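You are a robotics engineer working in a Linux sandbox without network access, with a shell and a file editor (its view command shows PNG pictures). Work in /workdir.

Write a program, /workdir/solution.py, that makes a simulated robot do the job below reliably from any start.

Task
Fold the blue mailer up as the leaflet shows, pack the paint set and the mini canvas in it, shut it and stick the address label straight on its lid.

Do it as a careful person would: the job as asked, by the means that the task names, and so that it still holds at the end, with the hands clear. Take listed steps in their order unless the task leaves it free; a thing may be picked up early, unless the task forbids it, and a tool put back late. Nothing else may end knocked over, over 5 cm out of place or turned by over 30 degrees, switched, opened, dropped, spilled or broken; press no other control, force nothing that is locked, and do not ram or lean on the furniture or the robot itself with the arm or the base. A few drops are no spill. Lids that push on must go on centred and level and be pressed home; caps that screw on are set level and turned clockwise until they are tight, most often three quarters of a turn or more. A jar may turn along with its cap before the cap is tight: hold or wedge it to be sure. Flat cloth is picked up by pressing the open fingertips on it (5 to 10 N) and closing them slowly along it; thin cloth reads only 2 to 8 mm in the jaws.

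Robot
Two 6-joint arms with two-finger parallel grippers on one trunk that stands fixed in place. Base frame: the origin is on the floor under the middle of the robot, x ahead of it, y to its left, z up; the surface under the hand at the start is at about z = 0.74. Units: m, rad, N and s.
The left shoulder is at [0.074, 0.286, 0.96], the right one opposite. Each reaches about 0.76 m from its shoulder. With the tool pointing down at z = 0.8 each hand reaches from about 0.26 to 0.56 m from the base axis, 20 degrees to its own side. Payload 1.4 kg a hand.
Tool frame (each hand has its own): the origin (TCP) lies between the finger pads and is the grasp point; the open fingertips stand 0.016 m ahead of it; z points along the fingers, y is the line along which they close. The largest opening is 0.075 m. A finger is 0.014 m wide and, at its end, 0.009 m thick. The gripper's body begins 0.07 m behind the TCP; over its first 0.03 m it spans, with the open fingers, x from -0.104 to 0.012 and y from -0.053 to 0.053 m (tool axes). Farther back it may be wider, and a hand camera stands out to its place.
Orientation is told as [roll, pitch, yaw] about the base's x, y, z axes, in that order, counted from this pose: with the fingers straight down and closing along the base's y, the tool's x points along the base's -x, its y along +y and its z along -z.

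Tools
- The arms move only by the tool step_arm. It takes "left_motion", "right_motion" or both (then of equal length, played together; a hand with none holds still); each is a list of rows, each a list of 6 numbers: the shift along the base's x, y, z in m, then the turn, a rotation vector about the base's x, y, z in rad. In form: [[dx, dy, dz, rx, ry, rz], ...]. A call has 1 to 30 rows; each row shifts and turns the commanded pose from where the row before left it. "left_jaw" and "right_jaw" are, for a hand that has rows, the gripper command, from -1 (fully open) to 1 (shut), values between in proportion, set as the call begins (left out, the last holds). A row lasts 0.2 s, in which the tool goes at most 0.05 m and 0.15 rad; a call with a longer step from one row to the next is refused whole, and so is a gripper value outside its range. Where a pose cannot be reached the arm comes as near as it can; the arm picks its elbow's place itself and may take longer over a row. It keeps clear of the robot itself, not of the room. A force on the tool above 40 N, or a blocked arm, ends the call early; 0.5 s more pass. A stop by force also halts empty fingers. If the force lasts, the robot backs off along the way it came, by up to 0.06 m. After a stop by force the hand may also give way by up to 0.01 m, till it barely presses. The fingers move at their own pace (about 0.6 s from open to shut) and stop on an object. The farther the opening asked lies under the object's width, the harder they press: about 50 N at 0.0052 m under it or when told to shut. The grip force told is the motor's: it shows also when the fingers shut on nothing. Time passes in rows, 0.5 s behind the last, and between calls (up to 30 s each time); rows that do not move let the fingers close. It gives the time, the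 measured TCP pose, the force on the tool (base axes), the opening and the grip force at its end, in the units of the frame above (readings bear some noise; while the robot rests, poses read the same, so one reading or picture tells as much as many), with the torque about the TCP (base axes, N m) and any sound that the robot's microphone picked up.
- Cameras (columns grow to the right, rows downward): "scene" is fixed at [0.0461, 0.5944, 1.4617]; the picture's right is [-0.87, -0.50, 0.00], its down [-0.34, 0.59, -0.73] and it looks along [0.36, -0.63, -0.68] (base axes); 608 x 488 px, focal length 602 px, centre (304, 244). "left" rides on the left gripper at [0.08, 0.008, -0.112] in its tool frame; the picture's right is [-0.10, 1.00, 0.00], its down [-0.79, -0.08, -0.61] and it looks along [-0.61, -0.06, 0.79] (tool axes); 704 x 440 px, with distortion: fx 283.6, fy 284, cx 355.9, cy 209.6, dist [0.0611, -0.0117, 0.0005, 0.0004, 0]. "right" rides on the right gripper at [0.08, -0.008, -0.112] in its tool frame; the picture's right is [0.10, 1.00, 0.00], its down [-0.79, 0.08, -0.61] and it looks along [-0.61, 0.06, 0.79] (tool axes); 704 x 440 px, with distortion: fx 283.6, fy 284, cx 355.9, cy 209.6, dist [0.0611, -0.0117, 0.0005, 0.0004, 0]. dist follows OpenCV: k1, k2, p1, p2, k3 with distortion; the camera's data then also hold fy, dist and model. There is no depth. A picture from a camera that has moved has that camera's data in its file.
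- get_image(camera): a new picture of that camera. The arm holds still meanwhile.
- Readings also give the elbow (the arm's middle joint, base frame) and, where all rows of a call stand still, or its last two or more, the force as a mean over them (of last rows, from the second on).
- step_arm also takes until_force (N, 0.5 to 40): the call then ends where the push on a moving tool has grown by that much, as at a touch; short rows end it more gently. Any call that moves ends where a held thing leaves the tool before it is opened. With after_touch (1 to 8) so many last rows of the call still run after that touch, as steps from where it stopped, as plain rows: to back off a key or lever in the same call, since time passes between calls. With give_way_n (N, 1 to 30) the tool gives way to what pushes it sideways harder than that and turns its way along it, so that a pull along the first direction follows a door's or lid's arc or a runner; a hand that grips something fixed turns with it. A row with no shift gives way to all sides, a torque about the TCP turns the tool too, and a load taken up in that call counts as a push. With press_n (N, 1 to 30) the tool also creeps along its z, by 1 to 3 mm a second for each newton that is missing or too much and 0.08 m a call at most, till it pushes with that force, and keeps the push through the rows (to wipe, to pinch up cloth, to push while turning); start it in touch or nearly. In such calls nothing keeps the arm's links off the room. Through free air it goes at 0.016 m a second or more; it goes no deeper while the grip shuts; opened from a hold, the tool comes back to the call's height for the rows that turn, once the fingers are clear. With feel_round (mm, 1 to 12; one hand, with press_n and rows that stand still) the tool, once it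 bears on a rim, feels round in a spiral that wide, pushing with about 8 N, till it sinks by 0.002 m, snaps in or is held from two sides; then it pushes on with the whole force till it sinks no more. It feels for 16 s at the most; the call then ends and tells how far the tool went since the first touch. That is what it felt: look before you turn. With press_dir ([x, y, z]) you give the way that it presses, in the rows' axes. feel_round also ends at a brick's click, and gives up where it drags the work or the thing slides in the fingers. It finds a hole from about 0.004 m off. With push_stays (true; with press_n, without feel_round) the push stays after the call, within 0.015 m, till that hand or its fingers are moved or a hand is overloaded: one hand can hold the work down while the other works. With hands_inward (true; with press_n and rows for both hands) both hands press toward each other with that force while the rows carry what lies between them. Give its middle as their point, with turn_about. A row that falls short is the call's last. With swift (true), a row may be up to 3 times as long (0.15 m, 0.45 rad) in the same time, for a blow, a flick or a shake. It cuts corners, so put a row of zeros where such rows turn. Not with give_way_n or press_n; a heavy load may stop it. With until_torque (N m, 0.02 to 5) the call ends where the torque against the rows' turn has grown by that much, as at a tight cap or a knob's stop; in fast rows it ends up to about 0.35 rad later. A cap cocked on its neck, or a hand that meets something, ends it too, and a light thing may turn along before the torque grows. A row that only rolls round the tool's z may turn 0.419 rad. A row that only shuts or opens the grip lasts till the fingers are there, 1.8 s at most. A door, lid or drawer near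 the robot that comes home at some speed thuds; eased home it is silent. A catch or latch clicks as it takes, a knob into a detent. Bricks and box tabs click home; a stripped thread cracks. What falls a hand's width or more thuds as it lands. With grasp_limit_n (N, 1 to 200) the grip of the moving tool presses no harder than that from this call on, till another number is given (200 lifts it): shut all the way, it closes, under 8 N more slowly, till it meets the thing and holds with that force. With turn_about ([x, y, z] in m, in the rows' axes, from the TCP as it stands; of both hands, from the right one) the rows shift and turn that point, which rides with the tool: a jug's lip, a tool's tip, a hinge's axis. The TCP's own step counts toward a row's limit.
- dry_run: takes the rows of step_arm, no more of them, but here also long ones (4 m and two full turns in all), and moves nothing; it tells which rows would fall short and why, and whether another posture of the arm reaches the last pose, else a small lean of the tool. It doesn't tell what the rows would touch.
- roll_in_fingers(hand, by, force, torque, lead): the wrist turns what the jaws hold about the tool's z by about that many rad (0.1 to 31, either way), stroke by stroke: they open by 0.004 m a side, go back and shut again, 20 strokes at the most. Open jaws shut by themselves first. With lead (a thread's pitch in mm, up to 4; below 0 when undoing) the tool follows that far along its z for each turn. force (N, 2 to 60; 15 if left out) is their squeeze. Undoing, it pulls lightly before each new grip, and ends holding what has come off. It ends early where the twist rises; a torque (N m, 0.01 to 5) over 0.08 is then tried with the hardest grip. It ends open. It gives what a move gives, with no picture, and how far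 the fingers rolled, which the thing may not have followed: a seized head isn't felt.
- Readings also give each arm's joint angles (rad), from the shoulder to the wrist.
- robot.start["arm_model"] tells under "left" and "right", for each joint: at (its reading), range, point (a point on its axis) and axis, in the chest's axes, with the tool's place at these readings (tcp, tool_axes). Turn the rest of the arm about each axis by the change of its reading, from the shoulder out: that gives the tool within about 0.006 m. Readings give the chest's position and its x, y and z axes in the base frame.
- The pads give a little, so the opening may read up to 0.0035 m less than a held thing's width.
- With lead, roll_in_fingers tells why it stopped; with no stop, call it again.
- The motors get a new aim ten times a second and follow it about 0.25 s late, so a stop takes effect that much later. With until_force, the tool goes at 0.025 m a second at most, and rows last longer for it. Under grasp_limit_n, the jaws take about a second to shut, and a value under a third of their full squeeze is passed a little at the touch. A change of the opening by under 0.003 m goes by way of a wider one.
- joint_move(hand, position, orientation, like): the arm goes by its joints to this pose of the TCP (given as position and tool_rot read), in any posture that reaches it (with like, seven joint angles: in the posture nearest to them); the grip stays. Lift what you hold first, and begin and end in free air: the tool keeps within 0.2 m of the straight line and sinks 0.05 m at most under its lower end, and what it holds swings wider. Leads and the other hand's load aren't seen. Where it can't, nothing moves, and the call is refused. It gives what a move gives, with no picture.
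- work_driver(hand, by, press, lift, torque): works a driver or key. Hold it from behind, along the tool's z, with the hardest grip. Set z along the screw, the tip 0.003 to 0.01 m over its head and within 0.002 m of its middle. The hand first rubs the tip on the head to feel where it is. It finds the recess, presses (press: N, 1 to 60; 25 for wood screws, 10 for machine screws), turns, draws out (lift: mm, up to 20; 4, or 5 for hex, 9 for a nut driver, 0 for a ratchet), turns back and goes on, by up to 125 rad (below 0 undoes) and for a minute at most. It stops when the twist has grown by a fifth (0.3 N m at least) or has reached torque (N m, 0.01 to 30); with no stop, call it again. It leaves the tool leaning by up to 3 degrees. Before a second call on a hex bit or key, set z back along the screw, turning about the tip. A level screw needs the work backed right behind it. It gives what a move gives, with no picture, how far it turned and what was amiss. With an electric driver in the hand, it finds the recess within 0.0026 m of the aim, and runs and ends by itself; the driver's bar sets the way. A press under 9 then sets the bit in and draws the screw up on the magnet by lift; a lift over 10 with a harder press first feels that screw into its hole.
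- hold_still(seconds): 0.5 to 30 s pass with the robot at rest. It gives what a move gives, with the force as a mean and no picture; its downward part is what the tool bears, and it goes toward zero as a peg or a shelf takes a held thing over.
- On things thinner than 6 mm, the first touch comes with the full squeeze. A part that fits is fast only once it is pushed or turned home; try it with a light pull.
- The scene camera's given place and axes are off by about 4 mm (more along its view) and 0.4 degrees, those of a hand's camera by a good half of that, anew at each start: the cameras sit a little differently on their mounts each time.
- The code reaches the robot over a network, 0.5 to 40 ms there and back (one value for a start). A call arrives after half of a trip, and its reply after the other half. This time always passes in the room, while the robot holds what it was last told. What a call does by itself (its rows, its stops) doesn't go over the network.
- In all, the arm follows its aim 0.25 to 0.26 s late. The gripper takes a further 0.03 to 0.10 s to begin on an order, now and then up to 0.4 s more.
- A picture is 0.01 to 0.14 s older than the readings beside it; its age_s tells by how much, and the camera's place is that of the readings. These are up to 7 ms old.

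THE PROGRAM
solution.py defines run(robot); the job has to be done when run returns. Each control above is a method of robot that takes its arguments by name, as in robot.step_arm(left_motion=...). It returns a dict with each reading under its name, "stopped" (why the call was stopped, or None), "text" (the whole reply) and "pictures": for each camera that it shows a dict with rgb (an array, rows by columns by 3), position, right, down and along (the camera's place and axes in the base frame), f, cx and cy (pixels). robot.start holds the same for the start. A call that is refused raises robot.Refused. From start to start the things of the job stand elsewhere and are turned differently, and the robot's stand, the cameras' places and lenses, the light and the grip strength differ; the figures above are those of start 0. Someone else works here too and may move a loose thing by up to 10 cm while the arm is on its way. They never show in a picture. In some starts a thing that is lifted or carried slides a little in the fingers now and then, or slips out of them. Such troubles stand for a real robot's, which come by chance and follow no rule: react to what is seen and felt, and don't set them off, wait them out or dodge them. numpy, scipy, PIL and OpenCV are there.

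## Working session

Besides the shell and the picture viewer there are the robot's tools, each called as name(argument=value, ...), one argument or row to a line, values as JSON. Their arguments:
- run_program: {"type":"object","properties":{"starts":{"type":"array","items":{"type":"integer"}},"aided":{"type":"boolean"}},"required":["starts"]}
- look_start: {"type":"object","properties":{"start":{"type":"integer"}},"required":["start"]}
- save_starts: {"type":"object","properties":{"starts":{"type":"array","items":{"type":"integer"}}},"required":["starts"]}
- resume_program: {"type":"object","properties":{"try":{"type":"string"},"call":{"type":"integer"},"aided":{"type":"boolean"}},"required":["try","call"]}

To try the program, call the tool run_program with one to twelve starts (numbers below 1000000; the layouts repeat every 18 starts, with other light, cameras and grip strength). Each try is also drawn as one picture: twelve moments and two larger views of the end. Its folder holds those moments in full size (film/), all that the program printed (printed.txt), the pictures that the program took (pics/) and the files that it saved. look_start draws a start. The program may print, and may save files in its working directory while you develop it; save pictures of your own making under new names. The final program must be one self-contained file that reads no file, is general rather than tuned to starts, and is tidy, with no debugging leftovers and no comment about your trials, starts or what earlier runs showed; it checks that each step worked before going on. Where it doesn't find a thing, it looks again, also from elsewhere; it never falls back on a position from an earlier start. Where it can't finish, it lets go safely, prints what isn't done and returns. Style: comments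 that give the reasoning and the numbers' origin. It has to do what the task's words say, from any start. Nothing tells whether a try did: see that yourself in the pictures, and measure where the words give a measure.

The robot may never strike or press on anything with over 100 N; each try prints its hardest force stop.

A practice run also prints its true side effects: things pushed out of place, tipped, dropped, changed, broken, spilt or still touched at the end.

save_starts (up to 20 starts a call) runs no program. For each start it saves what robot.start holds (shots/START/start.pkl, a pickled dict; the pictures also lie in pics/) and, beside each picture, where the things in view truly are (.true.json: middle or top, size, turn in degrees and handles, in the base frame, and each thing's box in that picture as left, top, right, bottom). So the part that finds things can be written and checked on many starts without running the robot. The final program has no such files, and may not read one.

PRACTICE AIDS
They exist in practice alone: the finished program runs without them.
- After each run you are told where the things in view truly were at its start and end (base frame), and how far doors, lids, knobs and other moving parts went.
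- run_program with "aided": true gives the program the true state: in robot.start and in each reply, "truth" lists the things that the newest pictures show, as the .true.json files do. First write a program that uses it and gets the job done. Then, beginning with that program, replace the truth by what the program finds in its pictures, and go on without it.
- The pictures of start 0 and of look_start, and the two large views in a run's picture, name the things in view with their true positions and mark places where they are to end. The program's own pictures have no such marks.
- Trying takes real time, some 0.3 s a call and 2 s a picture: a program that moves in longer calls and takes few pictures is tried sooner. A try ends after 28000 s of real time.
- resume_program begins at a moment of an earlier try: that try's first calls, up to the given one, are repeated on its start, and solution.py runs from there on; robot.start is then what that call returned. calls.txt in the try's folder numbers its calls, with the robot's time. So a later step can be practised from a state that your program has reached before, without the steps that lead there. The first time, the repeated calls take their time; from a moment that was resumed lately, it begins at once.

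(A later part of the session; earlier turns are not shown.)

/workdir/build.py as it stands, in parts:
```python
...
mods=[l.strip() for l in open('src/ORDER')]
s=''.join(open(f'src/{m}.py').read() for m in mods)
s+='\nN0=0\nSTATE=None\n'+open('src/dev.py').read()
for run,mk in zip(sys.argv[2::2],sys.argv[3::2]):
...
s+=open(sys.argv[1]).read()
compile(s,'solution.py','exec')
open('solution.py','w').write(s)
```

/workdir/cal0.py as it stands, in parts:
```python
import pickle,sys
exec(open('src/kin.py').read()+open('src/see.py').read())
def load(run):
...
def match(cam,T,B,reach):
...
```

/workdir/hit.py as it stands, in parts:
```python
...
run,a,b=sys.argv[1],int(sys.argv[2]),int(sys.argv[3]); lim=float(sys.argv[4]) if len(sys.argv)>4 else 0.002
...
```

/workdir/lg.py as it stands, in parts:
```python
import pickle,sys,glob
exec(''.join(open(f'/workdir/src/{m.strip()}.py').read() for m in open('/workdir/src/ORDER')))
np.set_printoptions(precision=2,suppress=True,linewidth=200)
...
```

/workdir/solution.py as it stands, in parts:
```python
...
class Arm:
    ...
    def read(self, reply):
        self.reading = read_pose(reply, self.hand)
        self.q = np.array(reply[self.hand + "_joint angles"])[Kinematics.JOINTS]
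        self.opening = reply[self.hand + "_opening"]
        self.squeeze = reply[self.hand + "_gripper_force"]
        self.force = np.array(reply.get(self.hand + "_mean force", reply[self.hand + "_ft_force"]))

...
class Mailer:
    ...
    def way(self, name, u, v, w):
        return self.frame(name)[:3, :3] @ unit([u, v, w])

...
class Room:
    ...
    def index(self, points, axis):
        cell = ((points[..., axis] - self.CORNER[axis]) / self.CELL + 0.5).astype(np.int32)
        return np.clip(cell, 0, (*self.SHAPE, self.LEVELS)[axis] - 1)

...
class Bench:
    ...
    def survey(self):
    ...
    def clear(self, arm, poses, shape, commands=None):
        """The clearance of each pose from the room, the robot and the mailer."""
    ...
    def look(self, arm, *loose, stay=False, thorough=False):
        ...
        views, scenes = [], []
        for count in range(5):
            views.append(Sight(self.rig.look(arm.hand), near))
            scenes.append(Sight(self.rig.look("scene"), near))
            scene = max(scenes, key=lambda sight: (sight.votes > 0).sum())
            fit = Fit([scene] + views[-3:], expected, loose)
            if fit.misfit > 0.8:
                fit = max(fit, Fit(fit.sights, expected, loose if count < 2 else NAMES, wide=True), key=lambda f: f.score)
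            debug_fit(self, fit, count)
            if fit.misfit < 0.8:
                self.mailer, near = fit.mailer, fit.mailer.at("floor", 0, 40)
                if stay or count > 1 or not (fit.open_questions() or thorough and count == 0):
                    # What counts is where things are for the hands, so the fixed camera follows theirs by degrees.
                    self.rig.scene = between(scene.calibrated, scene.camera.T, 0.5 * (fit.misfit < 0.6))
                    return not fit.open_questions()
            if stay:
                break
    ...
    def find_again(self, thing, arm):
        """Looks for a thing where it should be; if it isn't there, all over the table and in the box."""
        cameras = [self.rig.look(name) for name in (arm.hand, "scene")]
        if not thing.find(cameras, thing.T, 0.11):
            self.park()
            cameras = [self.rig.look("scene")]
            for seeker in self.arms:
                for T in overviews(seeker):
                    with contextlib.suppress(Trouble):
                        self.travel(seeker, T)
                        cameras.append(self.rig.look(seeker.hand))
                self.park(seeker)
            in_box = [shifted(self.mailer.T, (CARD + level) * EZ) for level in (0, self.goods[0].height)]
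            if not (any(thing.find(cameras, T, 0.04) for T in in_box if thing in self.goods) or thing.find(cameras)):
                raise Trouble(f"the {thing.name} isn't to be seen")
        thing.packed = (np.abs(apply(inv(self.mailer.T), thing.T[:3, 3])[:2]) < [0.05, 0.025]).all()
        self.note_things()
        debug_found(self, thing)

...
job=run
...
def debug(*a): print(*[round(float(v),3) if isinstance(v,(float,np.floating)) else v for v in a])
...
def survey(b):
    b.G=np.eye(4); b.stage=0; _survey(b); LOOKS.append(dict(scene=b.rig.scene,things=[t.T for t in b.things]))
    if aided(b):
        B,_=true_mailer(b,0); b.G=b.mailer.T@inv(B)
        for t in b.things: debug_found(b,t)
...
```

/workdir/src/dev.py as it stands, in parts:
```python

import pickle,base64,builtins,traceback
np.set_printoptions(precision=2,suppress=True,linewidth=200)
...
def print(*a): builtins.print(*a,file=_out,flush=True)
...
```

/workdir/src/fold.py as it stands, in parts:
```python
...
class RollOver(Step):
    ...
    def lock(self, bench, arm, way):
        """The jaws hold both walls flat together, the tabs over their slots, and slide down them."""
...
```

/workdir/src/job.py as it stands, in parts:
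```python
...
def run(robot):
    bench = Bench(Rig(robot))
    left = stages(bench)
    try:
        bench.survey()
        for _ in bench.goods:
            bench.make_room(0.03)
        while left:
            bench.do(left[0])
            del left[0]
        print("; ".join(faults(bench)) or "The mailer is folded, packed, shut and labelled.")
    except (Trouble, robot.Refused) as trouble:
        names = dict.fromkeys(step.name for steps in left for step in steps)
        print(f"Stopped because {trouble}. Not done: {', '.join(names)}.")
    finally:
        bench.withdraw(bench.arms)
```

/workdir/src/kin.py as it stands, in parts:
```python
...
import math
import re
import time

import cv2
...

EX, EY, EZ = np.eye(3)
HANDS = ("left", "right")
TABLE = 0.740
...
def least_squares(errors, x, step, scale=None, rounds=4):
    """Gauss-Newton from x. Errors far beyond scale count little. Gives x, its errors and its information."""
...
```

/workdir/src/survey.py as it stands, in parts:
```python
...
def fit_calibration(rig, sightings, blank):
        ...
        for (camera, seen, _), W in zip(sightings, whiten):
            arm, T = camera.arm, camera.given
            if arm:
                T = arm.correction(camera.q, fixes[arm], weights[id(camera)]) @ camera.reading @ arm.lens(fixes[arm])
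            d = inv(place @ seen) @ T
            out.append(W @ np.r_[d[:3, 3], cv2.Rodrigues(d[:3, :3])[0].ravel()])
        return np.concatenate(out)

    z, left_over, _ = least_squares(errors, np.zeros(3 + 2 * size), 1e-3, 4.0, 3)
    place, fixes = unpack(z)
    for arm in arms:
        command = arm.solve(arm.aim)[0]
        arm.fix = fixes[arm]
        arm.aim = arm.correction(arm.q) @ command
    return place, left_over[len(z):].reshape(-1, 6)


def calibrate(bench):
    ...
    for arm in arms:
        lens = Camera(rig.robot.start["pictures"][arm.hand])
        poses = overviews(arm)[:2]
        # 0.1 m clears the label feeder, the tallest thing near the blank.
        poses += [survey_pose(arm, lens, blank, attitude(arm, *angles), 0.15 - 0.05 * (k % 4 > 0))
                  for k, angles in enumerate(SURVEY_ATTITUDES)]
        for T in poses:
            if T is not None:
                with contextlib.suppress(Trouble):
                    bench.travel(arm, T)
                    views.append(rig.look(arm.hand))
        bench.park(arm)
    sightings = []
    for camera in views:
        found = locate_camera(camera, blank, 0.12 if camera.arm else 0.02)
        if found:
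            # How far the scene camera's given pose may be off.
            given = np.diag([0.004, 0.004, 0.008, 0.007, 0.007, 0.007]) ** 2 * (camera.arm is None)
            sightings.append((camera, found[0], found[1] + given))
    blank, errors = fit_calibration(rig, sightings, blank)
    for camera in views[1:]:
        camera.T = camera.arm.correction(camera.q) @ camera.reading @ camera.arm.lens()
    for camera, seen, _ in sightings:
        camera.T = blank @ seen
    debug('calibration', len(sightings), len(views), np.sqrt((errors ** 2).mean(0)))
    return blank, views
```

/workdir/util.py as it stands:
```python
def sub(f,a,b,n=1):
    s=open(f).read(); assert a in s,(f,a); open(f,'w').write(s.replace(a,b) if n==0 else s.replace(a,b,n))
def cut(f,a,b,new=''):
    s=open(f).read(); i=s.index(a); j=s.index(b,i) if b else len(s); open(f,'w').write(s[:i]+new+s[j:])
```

```bash
cd /workdir && sed -n 310,335p src/fold.py && echo ---- && sed -n 480,580p src/fold.py && echo ---- && cat src/pack.py
```

```text
        bench.let_go(holder)
        bench.mailer = self.pushed(m, self.FREE + 4)
        bench.park(holder)
        angle = self.GOAL - 6
        try:
            rig.move({arm: [aim(a, straight_down=True) for a in np.linspace(self.FREE + 8, angle, 3)]}, speed=0.06)
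            for _ in range(4):
                if sunk(angle) < self.GOAL - 2 and arm.force[2] < 28:
                    angle = min(angle + self.GOAL - sunk(angle), angle + 8, 180)
                    rig.move({arm: [aim(angle, straight_down=True)] * 2}, speed=0.06)
        except Trouble:
            # The wall has been pushed as hard as the robot allows; a little less will hold it there.
            rig.move({arm: [aim(angle - 7, straight_down=True)] * 2}, speed=0.04)
        rig.wait(12)
        debug_look(bench, arm, "back", angle, wall_angle(), sunk(angle))
        grasp, away = self.over_flap(self.released(m), u, *how)
        rig.move({arm: [self.on_lid(m, angle, u, *how) for angle in (150, 130, 110)] + [grasp]}, speed=0.08)
        rig.grip({arm: self.opening})
        rig.move({arm: away}, speed=0.12)
        bench.mailer = self.released(m).folded({("back ear", side): -45 for side in (1, -1)})
        bench.look(arm, *self.loose)


def side_holds(m, states, side, firm=False):
    """Holds at the far end from the side that is being worked on. Only those on the floor keep it from tipping."""
    far = lambda turn: 90 + side * (90 + turn)
----
        own = [(part, self.side) for part in ("outer", "top", "inner", "front ear", "back ear")]
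        for how in itertools.product((-26, -16, -8, 8, 16, 26), (1, -1), (0, -7, 7, -16, 16, -25, 25)):
            stroke = [self.jaws(m, *how, *key) for key in self.CLOSE[-1:] + self.HOME[1::3]]
            if not m.locked(self.side):
                stroke = self.stroke(self.raised(m), *how) + stroke[1:]
            poses = [T for T, _ in stroke]
            gap = min(m.gap(placed(T, hand_shape(width)), own) for T, width in stroke)
            if self.raised(m) is not m:
                poses = [self.lifting(m, *how)[k] for k in (0, 3, 4)] + poses
            if gap > 0.003:
                poses = [poses[0] @ pose([0, 0, -0.045])] + poses + [poses[-1] @ pose([0, 0, -0.062])]
                ways.append(Way(poses, hand_shape(0.045), how, max(0, 0.008 - gap) + 1e-4 * abs(how[2]),
                                shared=[slice(-3)]))
        return ways

    def run(self, bench, arm, way, holder, hold=None):
        rig, m, clicks = bench.rig, bench.mailer, bench.rig.clicks
        if hold:
            bench.press(holder, hold, 20)
            if self.raised(m) is not m:
                self.lift(bench, arm, way)
            self.roll(bench, arm, way.how, holder)
        else:
            bench.travel(arm, m.T @ way.poses[-1], 0.03)
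        try:
            self.lock(bench, arm, way)
        except Trouble as trouble:
            debug('!!', trouble)
        self.clicks += rig.clicks - clicks
        self.release(bench, arm, way, self.clicks > 0)

    def lift(self, bench, arm, way):
        rig = bench.rig
        first, *lift, last = self.lifting(bench.mailer, *way.how)
        bench.travel(arm, bench.mailer.T @ way.poses[0], 0.032)
        rig.move({arm: first}, speed=0.1)
        rig.grip({arm: 0}, grasp_limit_n=200)
        rig.move({arm: lift}, speed=0.06)
        rig.wait(4)
        if arm.opening < 0.001:
            raise Trouble("the jaws lost the side wall")
        rig.move({arm: last}, speed=0.08)
        rig.grip({arm: 0.032})
        rig.move({arm: last @ pose([0, 0, -0.045])}, speed=0.12)
        bench.mailer = self.raised(bench.mailer)
        bench.look(arm, *self.loose)
        if self.raised(bench.mailer) is not bench.mailer:
            raise Trouble("a side wall doesn't stay up")

    def roll(self, bench, arm, how, holder):
        rig, m = bench.rig, bench.mailer
        stroke = self.stroke(m, *how)
        bench.travel(arm, stroke[0][0] @ pose([0, 0, -0.02]), stroke[0][1])
        for T, width in stroke:
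            rig.move({arm: T}, speed=0.08, jaws={arm: width}, grasp_limit_n=50)
        debug_side(bench, arm, self.side, 'rolled')
        self.bear_down(bench, arm, how)
        bench.let_go(holder)
        bench.mailer = with_side(m, self.side, 90, 230)
        bench.park(holder)

    def bear_down(self, bench, arm, how):
        """The slanted pad presses on the inner wall's upper edge, which bends the outer crease of the two alone.

        Left to itself that crease stops at 70 degrees with the tabs barely in; set further, it pushes them home.
        """
        T, width = self.jaws(bench.mailer, *how, *self.CLOSE[-1])
        bench.rig.move({arm: arm.loaded(shifted(T, -0.004 * EZ), -11 * EZ)}, speed=0.04, jaws={arm: width})
        debug_side(bench, arm, self.side, 'borne')
        bench.rig.wait(8)
        bench.rig.move({arm: T}, speed=0.06)

    def lock(self, bench, arm, way):
        """The jaws hold both walls flat together, the tabs over their slots, and slide down them."""
        rig, clicks, m = bench.rig, bench.rig.clicks, bench.mailer
        *swing, (clamp, _), (home, _) = (self.jaws(m, *way.how, *key) for key in self.HOME)
        for T, width in swing[2 * m.locked(self.side):]:
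            rig.move({arm: T}, speed=0.05, jaws={arm: width}, grasp_limit_n=50)
        debug_side(bench, arm, self.side, 'swung')
        # Two walls and the ears between them are 9 mm thick. It takes a hard squeeze to scrape the tabs over the
        # floor to their slots, but only under a light one can the inner wall slide down.
        for squeeze, ease in ((0.005, 0.0086), (0.012, 0.0084), (0.0045, 0.009), (0.012, 0.008), (0.004, 0.008), (0.012, 0.0087)):
            rig.play({arm: [clamp] * 4}, {arm: squeeze}, grasp_limit_n=50)
            debug_side(bench, arm, self.side, 'clamp', squeeze * 1000)
            rig.play({arm: [clamp] * 3}, {arm: ease})
            debug_side(bench, arm, self.side, 'ease', ease * 1000)
            if rig.clicks == clicks:
                rig.move({arm: arm.loaded(home, -7 * EZ)}, speed=0.025)
                debug_side(bench, arm, self.side, 'drag')
            if rig.clicks > clicks or self.clicks:
                break
            rig.move({arm: home}, speed=0.05, jaws={arm: 0.012})

    def release(self, bench, arm, way, locked):
        # Walls that have not locked spring apart and outward, and would cling to the fingers.
        rig, m = bench.rig, bench.mailer
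        aside = (not locked) * 0.01 * m.way("floor", self.side, 0, 0)
        rig.play({arm: [shifted(arm.now(), aside)] * 3}, {arm: 0.03 if locked else 0.075}, again=2)
        rig.move({arm: shifted(m.T @ way.poses[-1], aside)}, speed=0.1)
        bench.mailer = with_side(m, self.side, 90, 270)
        bench.look(arm, *self.loose)
----


class BendTuck(Step):
    """Pinches the tuck flap again and bends it forward, while it keeps the lid down."""
    name = "bend the tuck flap"
    BEND = [(-75, 75), (-92, 110), (-92, 128)]   # lid, tuck flap
    LET_GO = (-66, 82)
    loose, opening = ["lid", "tuck"], 0.05

    def done(self, m, tries):
        return m.angles["tuck"] > 54

    def states(self, m):
        return [m, m.folded({"lid": self.BEND[0][0], "tuck": 40}), m.folded({"lid": self.BEND[-1][0], "tuck": 90})]

    def duties(self, m):
        slants = [(0, 0)] + list(itertools.product(range(180, 361, 30), (10, 20)))
        return [floor_holds(m, [m], [("floor", u, -22) for u in (-35, 0, 35)], slants, (0, 180)) + rim_holds(m, [m], (-35,))]

    def pinching(self, m, lid, tuck, u, flip, tilt):
        return m.folded({"lid": lid, "tuck": tuck}).grasping("tuck", u, 217, flip, tilt)

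    def ways(self, m):
        ways = []
        for how in itertools.product((-25, 25), (1, -1), (0, -15, 15)):
            # The jaws come over the flap nearly upright, and turn it that far as they shut.
            keys = [(m.angles["lid"], max(m.angles["tuck"], 75 - m.slope("lid")))] + self.BEND + [self.LET_GO]
            poses = [self.pinching(m, *key, *how) for key in keys]
            gap = min(m.folded({"lid": lid}).gap(placed(T, upper(SHUT_HAND, 0.01)), ["tuck"]) for T, (lid, _) in zip(poses, keys))
            if gap > 0.004:
                poses = [poses[0] @ pose([0, 0, -0.06])] + poses + [poses[-1] @ pose([0, 0, -0.06])]
                ways.append(Way(poses, AJAR_HAND, how, max(0, 0.01 - gap) + 1e-4 * abs(how[2])))
        return ways

    def run(self, bench, arm, way, holder, hold):
        rig, m, poses = bench.rig, bench.mailer, list(bench.mailer.T @ way.poses)
        bench.press(holder, hold, 18)
        bench.travel(arm, poses[0], 0.07)
        rig.move({arm: poses[1]}, speed=0.1)
        rig.play({arm: [arm.aim] * 6}, {arm: 0}, grasp_limit_n=200)
        if not 0.001 < arm.opening < 0.007:
            raise Trouble("the jaws missed the tuck flap")
        lid, tuck = self.BEND[-1]
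        bent, twist = m.folded({"lid": lid}), crease_moment(0.147, tuck - 15)
        last = arm.loaded(poses[-3], 1.5 * twist / 0.095 * bent.way("lid", 0, 0, -1), bent.at("lid", way.how[0], 203),
                          twist * m.T[:3, 0])
        rig.move({arm: poses[2:-3] + [last]}, speed=0.08)
        rig.wait(10)
        debug_look(bench, arm, "tuck")
        rig.move({arm: poses[-2]}, speed=0.08)
        rig.grip({arm: 0.03})
        rig.move({arm: poses[-1]}, speed=0.15)
        bench.let_go(holder)
        bench.mailer = m.folded({"lid": -60, "tuck": 77})
        bench.look(arm, *self.loose)


class Pack(Step):
    """Lays a thing lengthwise into the box, on what is there already."""

    def __init__(self, bench, thing, level):
        self.bench, self.thing, self.name = bench, thing, f"pack the {thing.name}"
        self.level = CARD + level

    def place(self, flip):
        """Off the middle by 0.012 m, so that the fingers' wide side comes down inside the side wall."""
        return pose([0.012 * np.sign(self.thing.grasp(flip, 0)[0, 0]), 0.001, self.level])

    def done(self, m, tries):
        return self.thing.packed

    def ways(self, m):
        ways = []
        # The long walls give way to a finger that grazes them.
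        m = m.folded({wall: min(m.angles[wall], 86) for wall in ("front", "back")})
        # Where the mailer is in the way of a grasp, another station may free it.
        grasps = self.bench.grasps_on(self.thing, mind_mailer=False) | self.bench.grasps_on(self.thing)
        for ((arm, tilt), (gap, pick)), flip in itertools.product(grasps.items(), (1, -1)):
            G = self.place(flip) @ self.thing.grasp(flip, tilt)
            poses = np.array([shifted(G, up * EZ) for up in np.linspace(0.075, 0, 19)])
            shape = hand_shape(2 * self.thing.half[1] + 0.008)
            if m.gap(placed(poses, upper(shape, 0.01))).min() > 0:
                errand = np.vstack([placed(shifted(pick, up * EZ), OPEN_HAND[OUTERMOST]) for up in (0, 0.04)])
                ways.append(Way(poses[::9], shape, (flip, tilt), max(0, GOOD - gap) / 2 + 1e-4 * abs(tilt),
                                only=arm, errand=errand))
        return ways

    def run(self, bench, arm, way, *_):
        bench.carry(self.thing, arm, *way.how, bench.mailer.T @ self.place(way.how[0]))
        bench.look(arm)


class Shut(Step):
    """One finger brings the lid over; with the other it pinches the tuck flap in and takes it past the front wall."""
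    name = "shut the lid"
    loose, opening = ["lid", "tuck"], 0.075
    ON_LID, ON_FLAP = 32, 29   # mm from the flap's crease
    # The lid's slope, the wrist's lean backward, and the finger's distance from the flap's crease. It stays near that
    # crease until the flap points below the other finger, or lid and flap would jam between the two.
    OVER = np.array([(20, 22, 26), (60, 22, 24), (90, 22, 17), (110, 18, 16), (125, 13, 19), (134, 10, 25), (136, 10, ON_LID)])
    # The lid's slope and the flap's angle. From 106 degrees on, the flap's edge passes inside the front wall.
    TUCK = [(137, 98), (138, 116), (148, 116), (158, 115)]
    SQUARE = -20   # the lean at which the front finger reaches 0.01 m down the front wall

    def __init__(self, afterwards):
        self.afterwards = afterwards

    def done(self, m, tries):
        return m.slope("lid") > 170

    def closing(self, m, slope, tuck=None):
        return m.folded({"back": 90, "lid": slope - 90, "tuck": m.angles["tuck"] if tuck is None else tuck})

    def states(self, m):
        return [m] + [self.closing(m, slope) for slope in (90, 135)] + [self.closing(m, 180, 90)]

    def sequel(self, m):
        # The shut box has nothing left to slide it by.
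        return self.afterwards, m.shut()

    def duties(self, m):
        return [rim_holds(m, self.states(m), (-25, 0, 25))]

    def pushing(self, m, u, flip, tilt, slope, lean, reach, width=0.075):
        """The hand's pose with the rear finger on the lid."""
        m = self.closing(m, slope)
        tip, back = m.at("lid", u, 203 - reach, 0), m.T[:3, :3] @ rot(-math.radians(lean) * EX) @ EY
        # While the lid hangs back, it is its free end that the finger touches.
        tip = tip + max(0, (m.at("lid", u, 204.5, 0) - tip) @ back) * back
        return tool(tip - back * width / 2, -rot(math.radians(tilt) * back) @ cross(m.T[:3, 0], back), flip * back)

    def pinching(self, m, u, flip, tilt, slope, tuck):
        """The hand's pose and opening with the other finger on the flap as well."""
        bent = self.closing(m, slope, tuck)
        chord = (bent.at("lid", u, 203 - self.ON_LID, 0) - bent.at("tuck", u, 203 + self.ON_FLAP, 0)) @ m.T[:3, :3]
        width = np.linalg.norm(chord)
        return self.pushing(m, u, flip, tilt, slope, math.degrees(math.atan2(-chord[2], chord[1])), self.ON_LID, width), width

    def over(self, m):
        first = min(m.slope("lid") - 8, 122)
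        return [(first, *(np.interp(first, self.OVER[:, 0], column) for column in self.OVER.T[1:]))] + [
            key for key in self.OVER if key[0] > first + 5]

    def ways(self, m):
        ways = []
        for how in itertools.product((-25, 0, 25), (1, -1), (0, -15, 15)):
            poses = [self.pushing(m, *how, *key) for key in self.over(m)]
            poses += [self.pinching(m, *how, *key)[0] for key in self.TUCK[1::2]]
            poses += [self.pushing(m, *how, 180, lean, self.ON_LID, width) for lean, width in ((0, 0.075), (self.SQUARE, 0.05))]
            ways.append(Way([poses[0] @ pose([0, 0, -0.07])] + poses + [shifted(poses[-1], 0.05 * EZ)], OPEN_HAND, how,
                            1e-4 * abs(how[2]) + 4e-5 * abs(how[0])))
        return ways

    def run(self, bench, arm, way, holder, hold):
        rig, m, how = bench.rig, bench.mailer, way.how

        def aim(T, slope, reach=self.ON_LID, down=False, more=0):
            """With the push that the lid's crease asks for."""
            lid = self.closing(m, slope)
            normal = lid.way("lid", 0, 0, 1)
            push = crease_moment(0.157, max(13, slope - 90)) / (0.095 - reach / 1000) * (slope > m.slope("lid"))
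            push = (push + more) * (EZ / normal[2] if down else normal)
            return arm.loaded(T, push, lid.at("lid", how[0], 203 - reach, 0))

        bench.press(holder, hold, 18)
        bench.travel(arm, m.T @ way.poses[0], 0.075)
        rig.move({arm: [aim(self.pushing(m, *how, *key), key[0], key[2]) for key in self.over(m)]}, speed=0.08)
        debug_lid(bench, arm, "over")
        T = self.pushing(m, *how, *self.OVER[-1])
        rig.insist(arm, T)
        debug_lid(bench, arm, "insist")
        # Lid and flap push the soft arm about in ways that are hard to foresee, so each aim takes over the last one's lead.
        for slope, tuck in [(136, None)] + self.TUCK:
            lead, (T, width) = (arm.aim - T)[:3, 3], self.pinching(m, *how, slope, tuck)
            rig.move({arm: shifted(T, lead)}, speed=0.06, jaws={arm: width}, grasp_limit_n=40)
            rig.insist(arm, T)
            debug_lid(bench, arm, "tuck", slope, tuck, round(width * 1000), (tip_of(arm.now()) - tip_of(T)) @ m.T[:3, :3] * 1000)
        for slope, opening in ((161, width + 0.012), (165, 0.075)):
            T = self.pushing(m, *how, slope, -8, self.ON_LID, opening)
            rig.move({arm: aim(T, slope, down=True)}, speed=0.06, jaws={arm: opening})
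            debug_lid(bench, arm, "open")
        rig.move({arm: aim(self.pushing(m, *how, 181, 0, self.ON_LID), 181, more=6)}, speed=0.05)
        debug_lid(bench, arm, "home")
        # The flap has pushed the front wall out, and only an upright wall holds it down; so that is squeezed back.
        for width in (0.075, 0.056, 0.044, 0.036):
            T = self.pushing(m, *how, 181, self.SQUARE, self.ON_LID, width)
            rig.move({arm: [aim(T, 181, more=8)] * 2}, speed=0.05, jaws={arm: width}, again=2, grasp_limit_n=12)
            debug_lid(bench, arm, "square")
        # Held shut for a while, the lid's crease gives up a part of its spring.
        rig.wait(25)
        T = self.pushing(m, *how, 181, self.SQUARE, self.ON_LID, 0.05)
        rig.move({arm: [aim(T, 181, more=4)] * 2}, speed=0.05, jaws={arm: 0.05})
        debug_lid(bench, arm, "eased")
        rig.move({arm: [T, m.T @ way.poses[-1]]}, speed=0.1)
        debug_lid(bench, arm, "free")
        bench.let_go(holder)
        bench.mailer = m.shut()
        bench.look(arm, *self.loose, thorough=True)


class StickLabel(Step):
    """Peels the label off its feeder by its free end and lays it on the lid, where the other hand pins it."""
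    name = "stick the label on"
    SPOT = np.array([0.018, 0.0015, HEIGHT / 1000])   # as the leaflet draws it
    PINCH, EDGE = -0.024, -0.014   # along the label: the fingertips, and the feeder's edge, where it bends
    # While it is laid, the fingertips' height and how far they fall back, so that the far end stays where it lands.
    LAY = [(0.075, -0.018), (0.05, -0.018), (0.034, -0.016), (0.02, -0.008), (0.009, -0.002), (0.003, 0)]

    def __init__(self, bench, turn):
        self.bench, self.label = bench, bench.label
        # As the jaws shut they draw the label 0.004 m farther in than they aim.
        self.place = pose(self.SPOT, rot(math.radians(turn) * EZ)) @ pose([0, 0.004, 0])

    def done(self, m, tries):
        return self.label.packed

    def pinching(self, aside, bend, flip):
        """In the label's frame: the hand comes from one side by some degrees and bends the end up by some more."""
        R = rot(-math.radians(bend) * EX)
        return tool(self.EDGE * EY + R @ ((self.PINCH - self.EDGE) * EY), R @ rot(math.radians(aside) * EZ) @ EY, flip * R @ EZ)

    def opening_for(self, bend):
        """Wide enough for the lower finger to pass 0.008 m under the label's end."""
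        return 2 * ((self.EDGE + self.label.half[1]) * math.sin(math.radians(bend)) + 0.008)

    def picks(self):
        """For each arm and angle of the hand on the label: the clearance, the grasp and how steep that is."""
        bench, found = self.bench, {}
        bench.note_things(without=self.label)
        for arm, aside, flip, bend in itertools.product(bench.arms, (0, 20, -20, 40, -40), (1, -1), (30, 40, 50, 60)):
            G = shifted(self.label.T, self.label.height * EZ) @ self.pinching(aside, bend, flip)
            way = Way([G @ pose([0, 0, -0.03]), G, shifted(G, 0.08 * EZ)], hand_shape(self.opening_for(bend)), None)
            # The flatter the hand, the more of the label it gets hold of.
            gap = min(way.clearance(arm, np.eye(4)[None], bench.room, True)[0], GOOD) * (1.3 - 0.01 * bend)
            feeder = box_distance(placed(G, upper(way.shape, 0.02))[:, :3], *self.label.boxes()[0]).min()
            if feeder > 0.008 and gap > found.get((arm, aside, flip), (0.003,))[0]:
                found[arm, aside, flip] = (gap, G, bend)
        bench.note_things()
        return found

    def duties(self, m):
        spot = apply(self.place, 0.012 * EY)
        slants = [(0, 0)] + list(itertools.product(math.degrees(yaw_of(self.place)) + np.arange(0, 181, 45), (15, 30)))
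        keys = list(itertools.product([None], slants, range(0, 360, 45)))
        return [clear_holds(m.shut(), [m.shut()], keys, [standing_on(spot, m.leaning(*slant, facing)) for _, slant, facing in keys], 0.05)]

    def ways(self, m):
        ways = []
        for ((arm, aside, flip), (gap, *_)), bend in itertools.product(self.picks().items(), (35, 50)):
            G = self.pinching(aside, bend, flip)
            poses = [self.place @ shifted(G, (up + 0.005 * (bend < 40)) * EZ - back * EY) for up, back in self.LAY]
            away = shifted(poses[-1], -0.035 * self.place[:3, 1] + 0.004 * EZ)
            if m.shut().gap(placed(poses[-1], upper(SHUT_HAND, 0.025))) > 0.002:
                ways.append(Way(poses + [away, shifted(away, 0.05 * EZ)], SHUT_HAND, (aside, flip, bend),
                                max(0, GOOD - gap) / 2 + 5e-5 * abs(aside), only=arm, shared=[slice(-3, None)]))
        return ways

    def run(self, bench, arm, way, holder, hold):
        rig, label, poses = bench.rig, self.label, list(bench.mailer.T @ way.poses)
        bench.park(holder)
        _, G, bend = self.picks()[(arm, *way.how[:2])]
        bench.note_things(without=label)
        bench.travel(arm, shifted(G @ pose([0, 0, -0.03]), 0.03 * EZ), self.opening_for(bend))
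        # The close view is a grazing one, so it counts little more than the survey.
        G = between(G, bench.confirm(label, arm) @ G, 0.6)
        # The label's end sticks where it first meets the lower finger, so the hand reaches in farther and gives way.
        deep = G @ pose([0, 0, np.interp(bend, (30, 60), (0.003, 0.007))])
        debug('   bend', bend)
        rig.move({arm: [G @ pose([0, 0, -0.03]), deep]}, speed=0.05)
        rig.play({arm: [between(deep, G, share) for share in (0, 0, 0.3, 0.7, 1, 1, 1)]}, {arm: 0}, grasp_limit_n=20)
        out = -label.T[:3, 1]
        rig.move({arm: [shifted(G, way * out + up * EZ) for way, up in ((0.005, 0.015), (-0.005, 0.04), (-0.01, 0.08))]},
                 speed=0.04)
        arm.load = np.array([[0, 0, 0.035, 0.01], [0, 0, 0.06, 0.015]])
        bench.travel(arm, poses[0])
        arm.load = arm.load[:0]
        label_note(bench, arm, 'above')
        rig.move({arm: poses[1:-2]}, speed=0.04)
        label_note(bench, arm, 'laid')
        bench.press(holder, hold, 9, first=False)
        label_note(bench, arm, 'pinned')
        rig.move({arm: shifted(arm.aim, 0.003 * EZ)}, jaws={arm: 0.008})
        rig.move({arm: poses[-2]}, speed=0.02)
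        label_note(bench, arm, 'back')
        rig.move({arm: poses[-1]}, speed=0.1)
        bench.let_go(holder)
        label_note(bench, arm, 'free')
        bench.look(holder)
        label.packed = bench.find_stuck_label(holder)


class SmoothLabel(Step):
    """Dabs the label down all over."""
    name = "press the label down"

    def __init__(self, bench):
        self.bench, self.pressed = bench, False

    def done(self, m, tries):
        return self.pressed

    def ways(self, m):
        middle = np.r_[apply(inv(self.bench.mailer.T), self.bench.label.stuck.T[:3, 3])[:2], HEIGHT / 1000]
        # The fingers keep to the lid, whose front edge is 0.046 m from its middle.
        front, back = np.clip(middle[1] + np.array([-0.03, 0.03]), -0.04, 0.042) - middle[1]
        return [Way([with_tip(middle + [0, v, up], m.leaning(*slant, facing)) for v, up in ((0, 0.05), (front, 0), (back, 0))],
                    OPEN_HAND, (slant, facing), 3e-4 * slant[1])
                for slant in [(0, 0)] + list(itertools.product((90, 270), (15, 30))) for facing in (90, 270)]

    def run(self, bench, arm, way, *_):
        rig, (above, first, last) = bench.rig, bench.mailer.T @ way.poses
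        bench.travel(arm, above, 0.034)
        for width, shares in ((0.034, np.linspace(0.05, 0.95, 5)), (0.01, np.linspace(0.95, 0.05, 5))):
            dabs = [between(first, last, share) for share in shares]
            rig.move({arm: [P for T in dabs for P in (shifted(T, 0.008 * EZ), shifted(T, -0.002 * EZ),
                                                      *[arm.loaded(T, -6 * EZ)] * 3, shifted(T, 0.008 * EZ))]},
                     speed=0.05, jaws={arm: width})
        rig.move({arm: above}, speed=0.15)
        self.pressed = True
        label_note(bench, arm, 'smooth')
        bench.look(arm, "lid")
        bench.label.packed = bench.find_stuck_label(arm)
```

```bash
cd /workdir && cp -r src old/src_089 && python3 - <<'E'
from util import sub
sub('src/fold.py','''        try:
            self.lock(bench, arm, way)
        except Trouble as trouble:
            debug('!!', trouble)
''','''        with contextlib.suppress(Trouble):
            self.lock(bench, arm, way)
''',1)
sub('src/kin.py','import re\nimport time\n','import re\n',1)
sub('src/dev.py','import pickle,base64,builtins,traceback','import pickle,base64,builtins,traceback,time',1)
sub('src/survey.py','z, left_over, _ = least_squares(errors, np.zeros(3 + 2 * size), 1e-3, 4.0, 3)','z = least_squares(errors, np.zeros(3 + 2 * size), 1e-3, 4.0, 3)[0]',1)
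sub('src/survey.py','    return place, left_over[len(z):].reshape(-1, 6)\n','    return place\n',1)
sub('src/survey.py','blank, errors = fit_calibration','blank = fit_calibration',1)
sub('src/survey.py',"    debug('calibration', len(sightings), len(views), np.sqrt((errors ** 2).mean(0)))\n",'',1)
E
cat > final.py <<'E'
"""Builds the self-contained solution.py from src/, without the logging calls."""
import ast,re
HEAD=open('src/HEAD').read()
TITLES=dict(l.strip().split(' ',1) for l in open('src/TITLES'))
LOG={'debug','debug_look','debug_side','debug_lid','debug_fit','debug_found','label_note'}
def clean(s):
    lines=s.split('\n'); tree=ast.parse(s); drop=set()
    for n in ast.walk(tree):
        if isinstance(n,ast.Expr) and isinstance(n.value,ast.Call) and getattr(n.value.func,'id',None) in LOG:
            drop|=set(range(n.lineno-1,n.end_lineno))
    s='\n'.join(l for i,l in enumerate(lines) if i not in drop)
    lines=s.split('\n')
    for n in ast.walk(ast.parse(s)):
        if isinstance(n,ast.ExceptHandler) and n.name and not any(isinstance(x,ast.Name) and x.id==n.name for x in ast.walk(n)):
            lines[n.lineno-1]=lines[n.lineno-1].replace(' as '+n.name,'')
    return '\n'.join(lines)
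out=HEAD
for m in open('src/ORDER').read().split():
    s=clean(open(f'src/{m}.py').read())
    title=f'# {"-"*118}\n# {TITLES[m]}\n# {"-"*118}\n'
    if m=='kin':
        k=s.index('\nEX, EY, EZ'); out+=s[:k]+'\n'+title+s[k:]
    else:
        body=s.lstrip('\n'); out=out.rstrip('\n')+'\n\n\n'+title+('\n\n' if re.match('def |class ',body) else '\n')+body
compile(out,'solution.py','exec')
open('solution.py','w').write(out)
print(out.count('\n'),'lines')
E
for m in $(cat src/ORDER); do echo "== $m: $(grep -E '^(def|class) ' src/$m.py | sed -E 's/^(def|class) ([A-Za-z_0-9]+).*/\2/' | tr '\n' ' ')"; done
```

```text
== kin: unit cross dot rot rotvec wrap pose inv apply turn_about between shifted nudged on_table yaw_of least_squares read_pose Kinematics 
== see: Camera sample 
== hand: tool tip_of with_tip hand_parts hand_shape outermost upper placed box_distance gap_between trunk_distance trunk_gap standing_on 
== arm: Trouble Arm Rig jaw rows_between 
== blank: box_corners edge_points match_rim card_evidence table_map mosaic match_outlines find_blank locate_camera 
== things: Thing Label loose_things 
== survey: parking overviews attitude survey_pose fit_calibration calibrate 
== mailer: make_panels hull_sides along_outline Mailer crease_moment 
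== sight: edge_marks state_of mailer_of floors_of frames_of marks_seen image_edges Sight Fit 
== plan: Room Way Step Choice hands_apart rims_gap handles pushed Routes 
== bench: Bench thinned 
== fold: straddle standing floor_holds wall_holds rim_holds clear_holds Crease BackWall side_holds Ear with_side RollOver 
== pack: BendTuck Pack Shut StickLabel SmoothLabel 
== job: stages faults run 
```

```bash
cd /workdir && cat > src/HEAD <<'E'
"""Folds the blue mailer, packs the paint set and the canvas in it, shuts it and sticks the address label on its lid.

The arms are soft and their readings are some degrees off, so the flat blank first serves as a target on which both are
calibrated. From then on the program keeps a model of the mailer (its place and the angle of each crease) and fits it
to new pictures after each step; a step is repeated until the pictures show that it has worked. Each step offers
several ways to do it, and the planner picks one that the arms can reach without touching anything else. If there is
none, it slides the mailer to a better place, or moves the goods that are to be packed out of the way.

Poses are 4 x 4 matrices in the base frame, in m. Places on the mailer are given in mm and its angles in degrees.
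"""
E
cat > src/TITLES <<'E'
kin Geometry and the arms' kinematics
see Pictures
hand The shapes of hand and trunk
arm Moving the arms
blank Finding the flat blank
things The loose things
survey Calibration on the blank
mailer The model of the mailer
sight Fitting that model to pictures
plan Planning: the free room, ways to do a step, and places for the mailer
bench Carrying plans out and checking on them
fold The steps that fold the box
pack The steps that pack, shut and label it
job The job
E
python3 - <<'E'
from util import sub
sub('src/job.py','''    except (Trouble, robot.Refused) as trouble:
''','''    except Exception as trouble:
        # Whatever it was, the hands are to let go and come clear.
''',1)
E
cat > lint.py <<'E'
import ast,re,builtins,collections
s=open('solution.py').read(); t=ast.parse(s)
loads=collections.Counter(n.id for n in ast.walk(t) if isinstance(n,ast.Name) and isinstance(n.ctx,ast.Load))
attrs=collections.Counter(n.attr for n in ast.walk(t) if isinstance(n,ast.Attribute) and isinstance(n.ctx,ast.Load))
stores={n.attr for n in ast.walk(t) if isinstance(n,ast.Attribute) and isinstance(n.ctx,ast.Store)}
print('attrs never read',stores-set(attrs))
top=set()
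for n in t.body:
    if isinstance(n,(ast.FunctionDef,ast.ClassDef)): top.add(n.name)
    elif isinstance(n,(ast.Import,ast.ImportFrom)): top|={a.asname or a.name for a in n.names}
    else: top|={x.id for x in ast.walk(n) if isinstance(x,ast.Name) and isinstance(x.ctx,ast.Store)}
print('unused top',[n for n in top if not loads[n]])
for c in t.body:
    if isinstance(c,ast.ClassDef):
        for n in c.body:
            names=[n.name] if isinstance(n,ast.FunctionDef) else [x.id for x in ast.walk(n) if isinstance(x,ast.Name) and isinstance(x.ctx,ast.Store)]
            for k in names:
                if not k.startswith('__') and not attrs[k] and not loads[k]: print('unused member',c.name,k)
for f in ast.walk(t):
    if isinstance(f,ast.FunctionDef):
        used={n.id for n in ast.walk(f) if isinstance(n,ast.Name) and isinstance(n.ctx,ast.Load)}
        st={n.id for n in ast.walk(f) if isinstance(n,ast.Name) and isinstance(n.ctx,ast.Store)}
        args={a.arg for a in f.args.args}-{'self','cls'}
        if (st|args)-used-{'_'}: print(f.lineno,f.name,'unused',(st-used-{'_'}),'args',args-used)
allst={n.id for n in ast.walk(t) if isinstance(n,ast.Name) and isinstance(n.ctx,ast.Store)}|{a.arg for a in ast.walk(t) if isinstance(a,ast.arg)}|{n.name for n in ast.walk(t) if isinstance(n,(ast.FunctionDef,ast.ExceptHandler))}|top
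print('undefined',[n for n in loads if n not in allst and not hasattr(builtins,n)])
# default arguments that no call ever overrides
calls=collections.defaultdict(list)
for n in ast.walk(t):
    if isinstance(n,ast.Call): calls[getattr(n.func,'id',getattr(n.func,'attr',None))].append(n)
for p in ast.walk(t):
    for f in getattr(p,'body',[]) if isinstance(getattr(p,'body',None),list) else []:
        if isinstance(f,ast.FunctionDef) and f.args.defaults:
            name=p.name if f.name=='__init__' else f.name; a=[x.arg for x in f.args.args if x.arg not in('self','cls')]
            for i,k in list(enumerate(a))[-len(f.args.defaults):]:
                if not any(len(c.args)>i or any(isinstance(x,ast.Starred) for x in c.args) or any(w.arg in(k,None) for w in c.keywords) for c in calls[name]): print('default never overridden',name,k)
print('long lines',sum(len(l)>132 for l in s.split('\n')),max(map(len,s.split('\n'))))
print([l for l in s.split('\n') if re.search(r'print\(|open\(|truth|start \d|trial|debug',l)])
E
python3 final.py && python3 lint.py
```

```text
3151 lines
attrs never read {'reply'}
unused top ['run', 'wrap', '_']
unused member Camera on_plane
1099 crease unused {'outline'} args set()
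1576 ways unused set() args {'m'}
1579 duties unused set() args {'m'}
2580 done unused set() args {'tries'}
2805 done unused set() args {'tries'}
2863 done unused set() args {'m', 'tries'}
2902 done unused set() args {'tries'}
3000 done unused set() args {'m', 'tries'}
3079 done unused set() args {'m', 'tries'}
undefined []
default never overridden crease_moment most
default never overridden wall_holds facings
default never overridden room hand
default never overridden Crease enough
long lines 11 140
['        print("; ".join(faults(bench)) or "The mailer is folded, packed, shut and labelled.")', '        print(f"Stopped because {trouble}. Not done: {\', \'.join(names)}.")']
```

```bash
cd /workdir && grep -n -E "\.reply\b" src/*.py x.py; grep -n -A4 "def wrap" src/kin.py; grep -n -B1 -A9 "def on_plane" src/see.py; grep -n -B2 -A14 "def crease(" src/mailer.py; grep -n -A10 "def crease_moment" src/mailer.py; grep -n -A14 "def wall_holds" src/fold.py; grep -n -A10 "def room" src/*.py; grep -n "enough" src/*.py; grep -n "wall_holds\|\.room(" src/*.py | cut -c1-160; grep -n -A12 "def touching" src/mailer.py; grep -n "touching(" src/*.py; awk 'length>132{print FILENAME": "FNR": "$0}' src/{kin,see,hand,arm,blank,things,survey,mailer,sight,plan,bench,fold,pack,job}.py | cut -c1-180; grep -l "on_plane\|wrap(" *.py
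```

```text
src/arm.py:102:        self.reply, self.clicks = robot.start, 0
src/arm.py:106:        self.reply = reply
x.py:34:    mark(b.rig,name,B=b.mailer.T,G=b.G,angles=b.mailer.angles,heights=b.room.heights.astype(np.float16),table=b.room.table,things=[t.T for t in b.things],packed=[t.packed for t in b.things]); print('  t',round(b.rig.reply['t']),'cpu',round(time.process_time()))
43:def wrap(angle):
44-    return (angle + np.pi) % (2 * np.pi) - np.pi
45-
46-
47-def pose(position=(0, 0, 0), axes=None):
68-
69:    def on_plane(self, pixels, z):
70-        d = self.rays(pixels)
71-        return self.T[:3, 3] + d * ((z - self.T[2, 3]) / d[:, 2])[:, None]
72-
73-    def inside(self, pixels, border=2):
74-        h, w = self.rgb.shape[:2]
75-        return ((pixels[..., 0] > border) & (pixels[..., 0] < w - 1 - border)
76-                & (pixels[..., 1] > border) & (pixels[..., 1] < h - 1 - border))
77-
78-
90-        return self.frame(name)[:3, :3] @ unit([u, v, w])
91-
92:    def crease(self, name, along=0):
93-        """A frame on a panel's crease, fixed to its parent: x outward, y along the crease, z to the inner face."""
94-        parent, at, way, outline = PANELS[name]
95-        side = cross(EZ, way)
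96-        return self.frame(parent) @ pose(at + along / 1000 * np.abs(side), np.c_[way, side, EZ])
97-
98-    def gap(self, balls, skip=()):
99-        """The distance between some balls and the panels; a little short off their corners."""
100-        gaps = []
101-        for name in PANELS:
102-            if name not in skip:
103-                p = apply(inv(self.frame(name)), balls[..., :3])
104-                normals, offsets = SIDES[name]
105-                beside = np.maximum((p[..., :2] @ normals.T - offsets).max(-1), 0)
106-                gaps.append((np.hypot(beside, p[..., 2] - CARD / 2) - CARD / 2 - balls[..., 3]).min(-1))
136:def crease_moment(length, angle, most=0):
137-    """What a crease pushes back with (N m) at this angle, when it has been folded that far or to most before."""
138-    # Measured: the card keeps 0.565 of every degree beyond 13, and springs with 3 N m a radian and metre.
139-    return 3.0 * length * math.radians(angle - 0.565 * max(0, max(angle, most) - 13))
26:def wall_holds(m, states, side, places, slants, facings=range(0, 360, 45)):
27-    """The same on top of a locked side wall."""
28-    keys = list(itertools.product(places, slants, facings))
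29-    return clear_holds(m, states, keys, [standing_on(m.at("floor", side * 85, v, HEIGHT), m.leaning(*slant, facing))
30-                                         for v, slant, facing in keys], 0.04)
31-
32-
33-def rim_holds(m, states, places):
34-    """The same on the outer edge of either side wall, clear of the lid as it comes down between them."""
35-    keys = [((side, v), (90 - side * (90 + turn), lean), facing) for side, v, turn, lean, facing
36-            in itertools.product((1, -1), places, (-35, 0, 35), (15, 28), range(0, 360, 45))]
37-    return clear_holds(m, states, keys, [with_tip(m.at("floor", side * 89, v, HEIGHT), m.leaning(*slant, facing))
38-                                         for (side, v), slant, facing in keys], 0.05, 0.002)
39-
40-
src/arm.py:91:    def room(self, T, hand=SHUT_HAND):
src/arm.py-92-        return np.minimum(self.reach(T), trunk_gap(self.kin.shape(T, hand)))
src/arm.py-93-
src/arm.py-94-
src/arm.py-95-class Rig:
src/arm.py-96-    """Both arms, moved along lists of true poses."""
src/arm.py-97-
src/arm.py-98-    def __init__(self, robot):
src/arm.py-99-        self.robot = robot
src/arm.py-100-        self.arms = {h: Arm(robot.start, h) for h in HANDS}
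src/arm.py-101-        self.left, self.right = self.arms["left"], self.arms["right"]
src/fold.py:58:    def __init__(self, flap, length, places, goal=None, upright=85, dwell=10, enough=57):
src/fold.py:59:        self.flap, self.length, self.places, self.goal, self.enough = flap, length / 1000, places, goal, enough
src/fold.py:67:        return m.slope(self.end) > (self.upright - 4 * max(0, tries - 1) if self.goal else self.enough)
src/fold.py:95:        while (rest := bench.mailer.slope(self.end)) <= self.enough:
src/hand.py:48:    """Some of the balls, far apart: enough to keep a hand off large things."""
src/pack.py:223:        """Wide enough for the lower finger to pass 0.008 m under the label's end."""
src/plan.py:212:    def beside(self, a, w, duty, k, least, enough):
src/plan.py:232:        return min(values.max(), enough), holds[order[values.argmax()]]
src/bench.py:118:            if arm.room(T) > 0.012 and self.clear(arm, [T], OPEN_HAND)[0] > 0.035:
src/bench.py:414:                    self.rig.move({arm: next(T for T in options if arm.room(T) > 0.002)}, speed=0.1)
src/fold.py:26:def wall_holds(m, states, side, places, slants, facings=range(0, 360, 45)):
src/fold.py:344:        holds = wall_holds(m, states, -side, (-15, 15), slants)
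114:    def touching(self, name, u, v, axes, face=-1, level=False):
115-        """The tool pose with the shut fingers at (u, v) and just on a panel's outer (-1) or inner (1) face."""
116-        F = self.frame(name)
117-        T = with_tip(self.at(name, u, v, 1.5 + 1.5 * face), axes)
118-        p = apply(inv(F) @ T, FINGER_EDGES)
119-        outline = PANELS[name][3]
120-        over = ((p[:, :2] >= outline.min(0)) & (p[:, :2] <= outline.max(0))).all(1)
121-        depth = (CARD / 2 - face * (p[over, 2] - CARD / 2)).max()
122-        away = F[:3, 2] * [1, 1, not level]
123-        return shifted(T, face * depth * away / (away @ away))
124-
125-    def grasping(self, name, u, v, flip, tilt=0):
126-        """The tool pose with the jaws across a panel, coming over its free edge, tilted in the panel's plane."""
src/fold.py:23:    return clear_holds(m, states, keys, [m.touching(*spot, m.leaning(*slant, facing), 1) for spot, slant, facing in keys], 0.1, graze)
src/mailer.py:114:    def touching(self, name, u, v, axes, face=-1, level=False):
src/things.py: 62:             return sum((np.sign(depths) @ sample(image, camera.project(apply(moved(x), points + depths[:, None, None] * out)))).sum()
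src/survey.py: 17:     return [pose([0.36, arm.side * y, z], attitude(arm, yaw)) for y, z, yaw in ((0.33, 0.96, -40), (0.2, 0.96, 40), (0.05, 0.98, 0))]
src/sight.py: 136:         return self.distance[way, row, column], self.distance[self.WAYS + way % (self.WAYS // 2), row, column], self.known[row, column]
src/sight.py: 211:         moves = np.array(list(itertools.product(*[shift * np.arange(-shifts, shifts + 1)] * 2, turn * np.arange(-turns, turns + 1))))
src/sight.py: 286:     [(part, side) for part in parts] for parts in (("outer", "top", "inner"), ["wing"], ["front ear"], ["back ear"]) for side in (1, -1)]]
src/plan.py: 41:             return (seen > 0.9) & ((seen > 0.42 * in_view) | (mosaic(views, wood, cls.CELL, cls.CORNER[:2], cls.SHAPE, TABLE + z) > 0.5))
src/plan.py: 75:         bare = mosaic(thing.pictures, (camera.shows("wood") for camera in thing.pictures), self.CELL, self.CORNER[:2], self.SHAPE, TABLE)
src/plan.py: 219:             self.hand_gaps[w, duty] = hands_apart(placed(poses, way.shape), placed(np.array([h.poses[-1] for h in holds]), SHUT_HAND))
src/bench.py: 179:         self.rig.move({arm: [arm.loaded(T, -4 * EZ) for T in (first, last)] + [shifted(between(last, first, 0.1), 0.008 * EZ)]}, speed=0.03)
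src/bench.py: 217:             debug('station', routes.stations[best[1]][:2, 3], round(math.degrees(yaw_of(routes.stations[best[1]]))), best[2] * 1000, routes.cost[best[1]])
src/fold.py: 23:     return clear_holds(m, states, keys, [m.touching(*spot, m.leaning(*slant, facing), 1) for spot, slant, facing in keys], 0.1, graze)
src/pack.py: 245:         return [clear_holds(m.shut(), [m.shut()], keys, [standing_on(spot, m.leaning(*slant, facing)) for _, slant, facing in keys], 0.05)]
e21.py
e22.py
e24.py
e25.py
e28.py
solution.py
```

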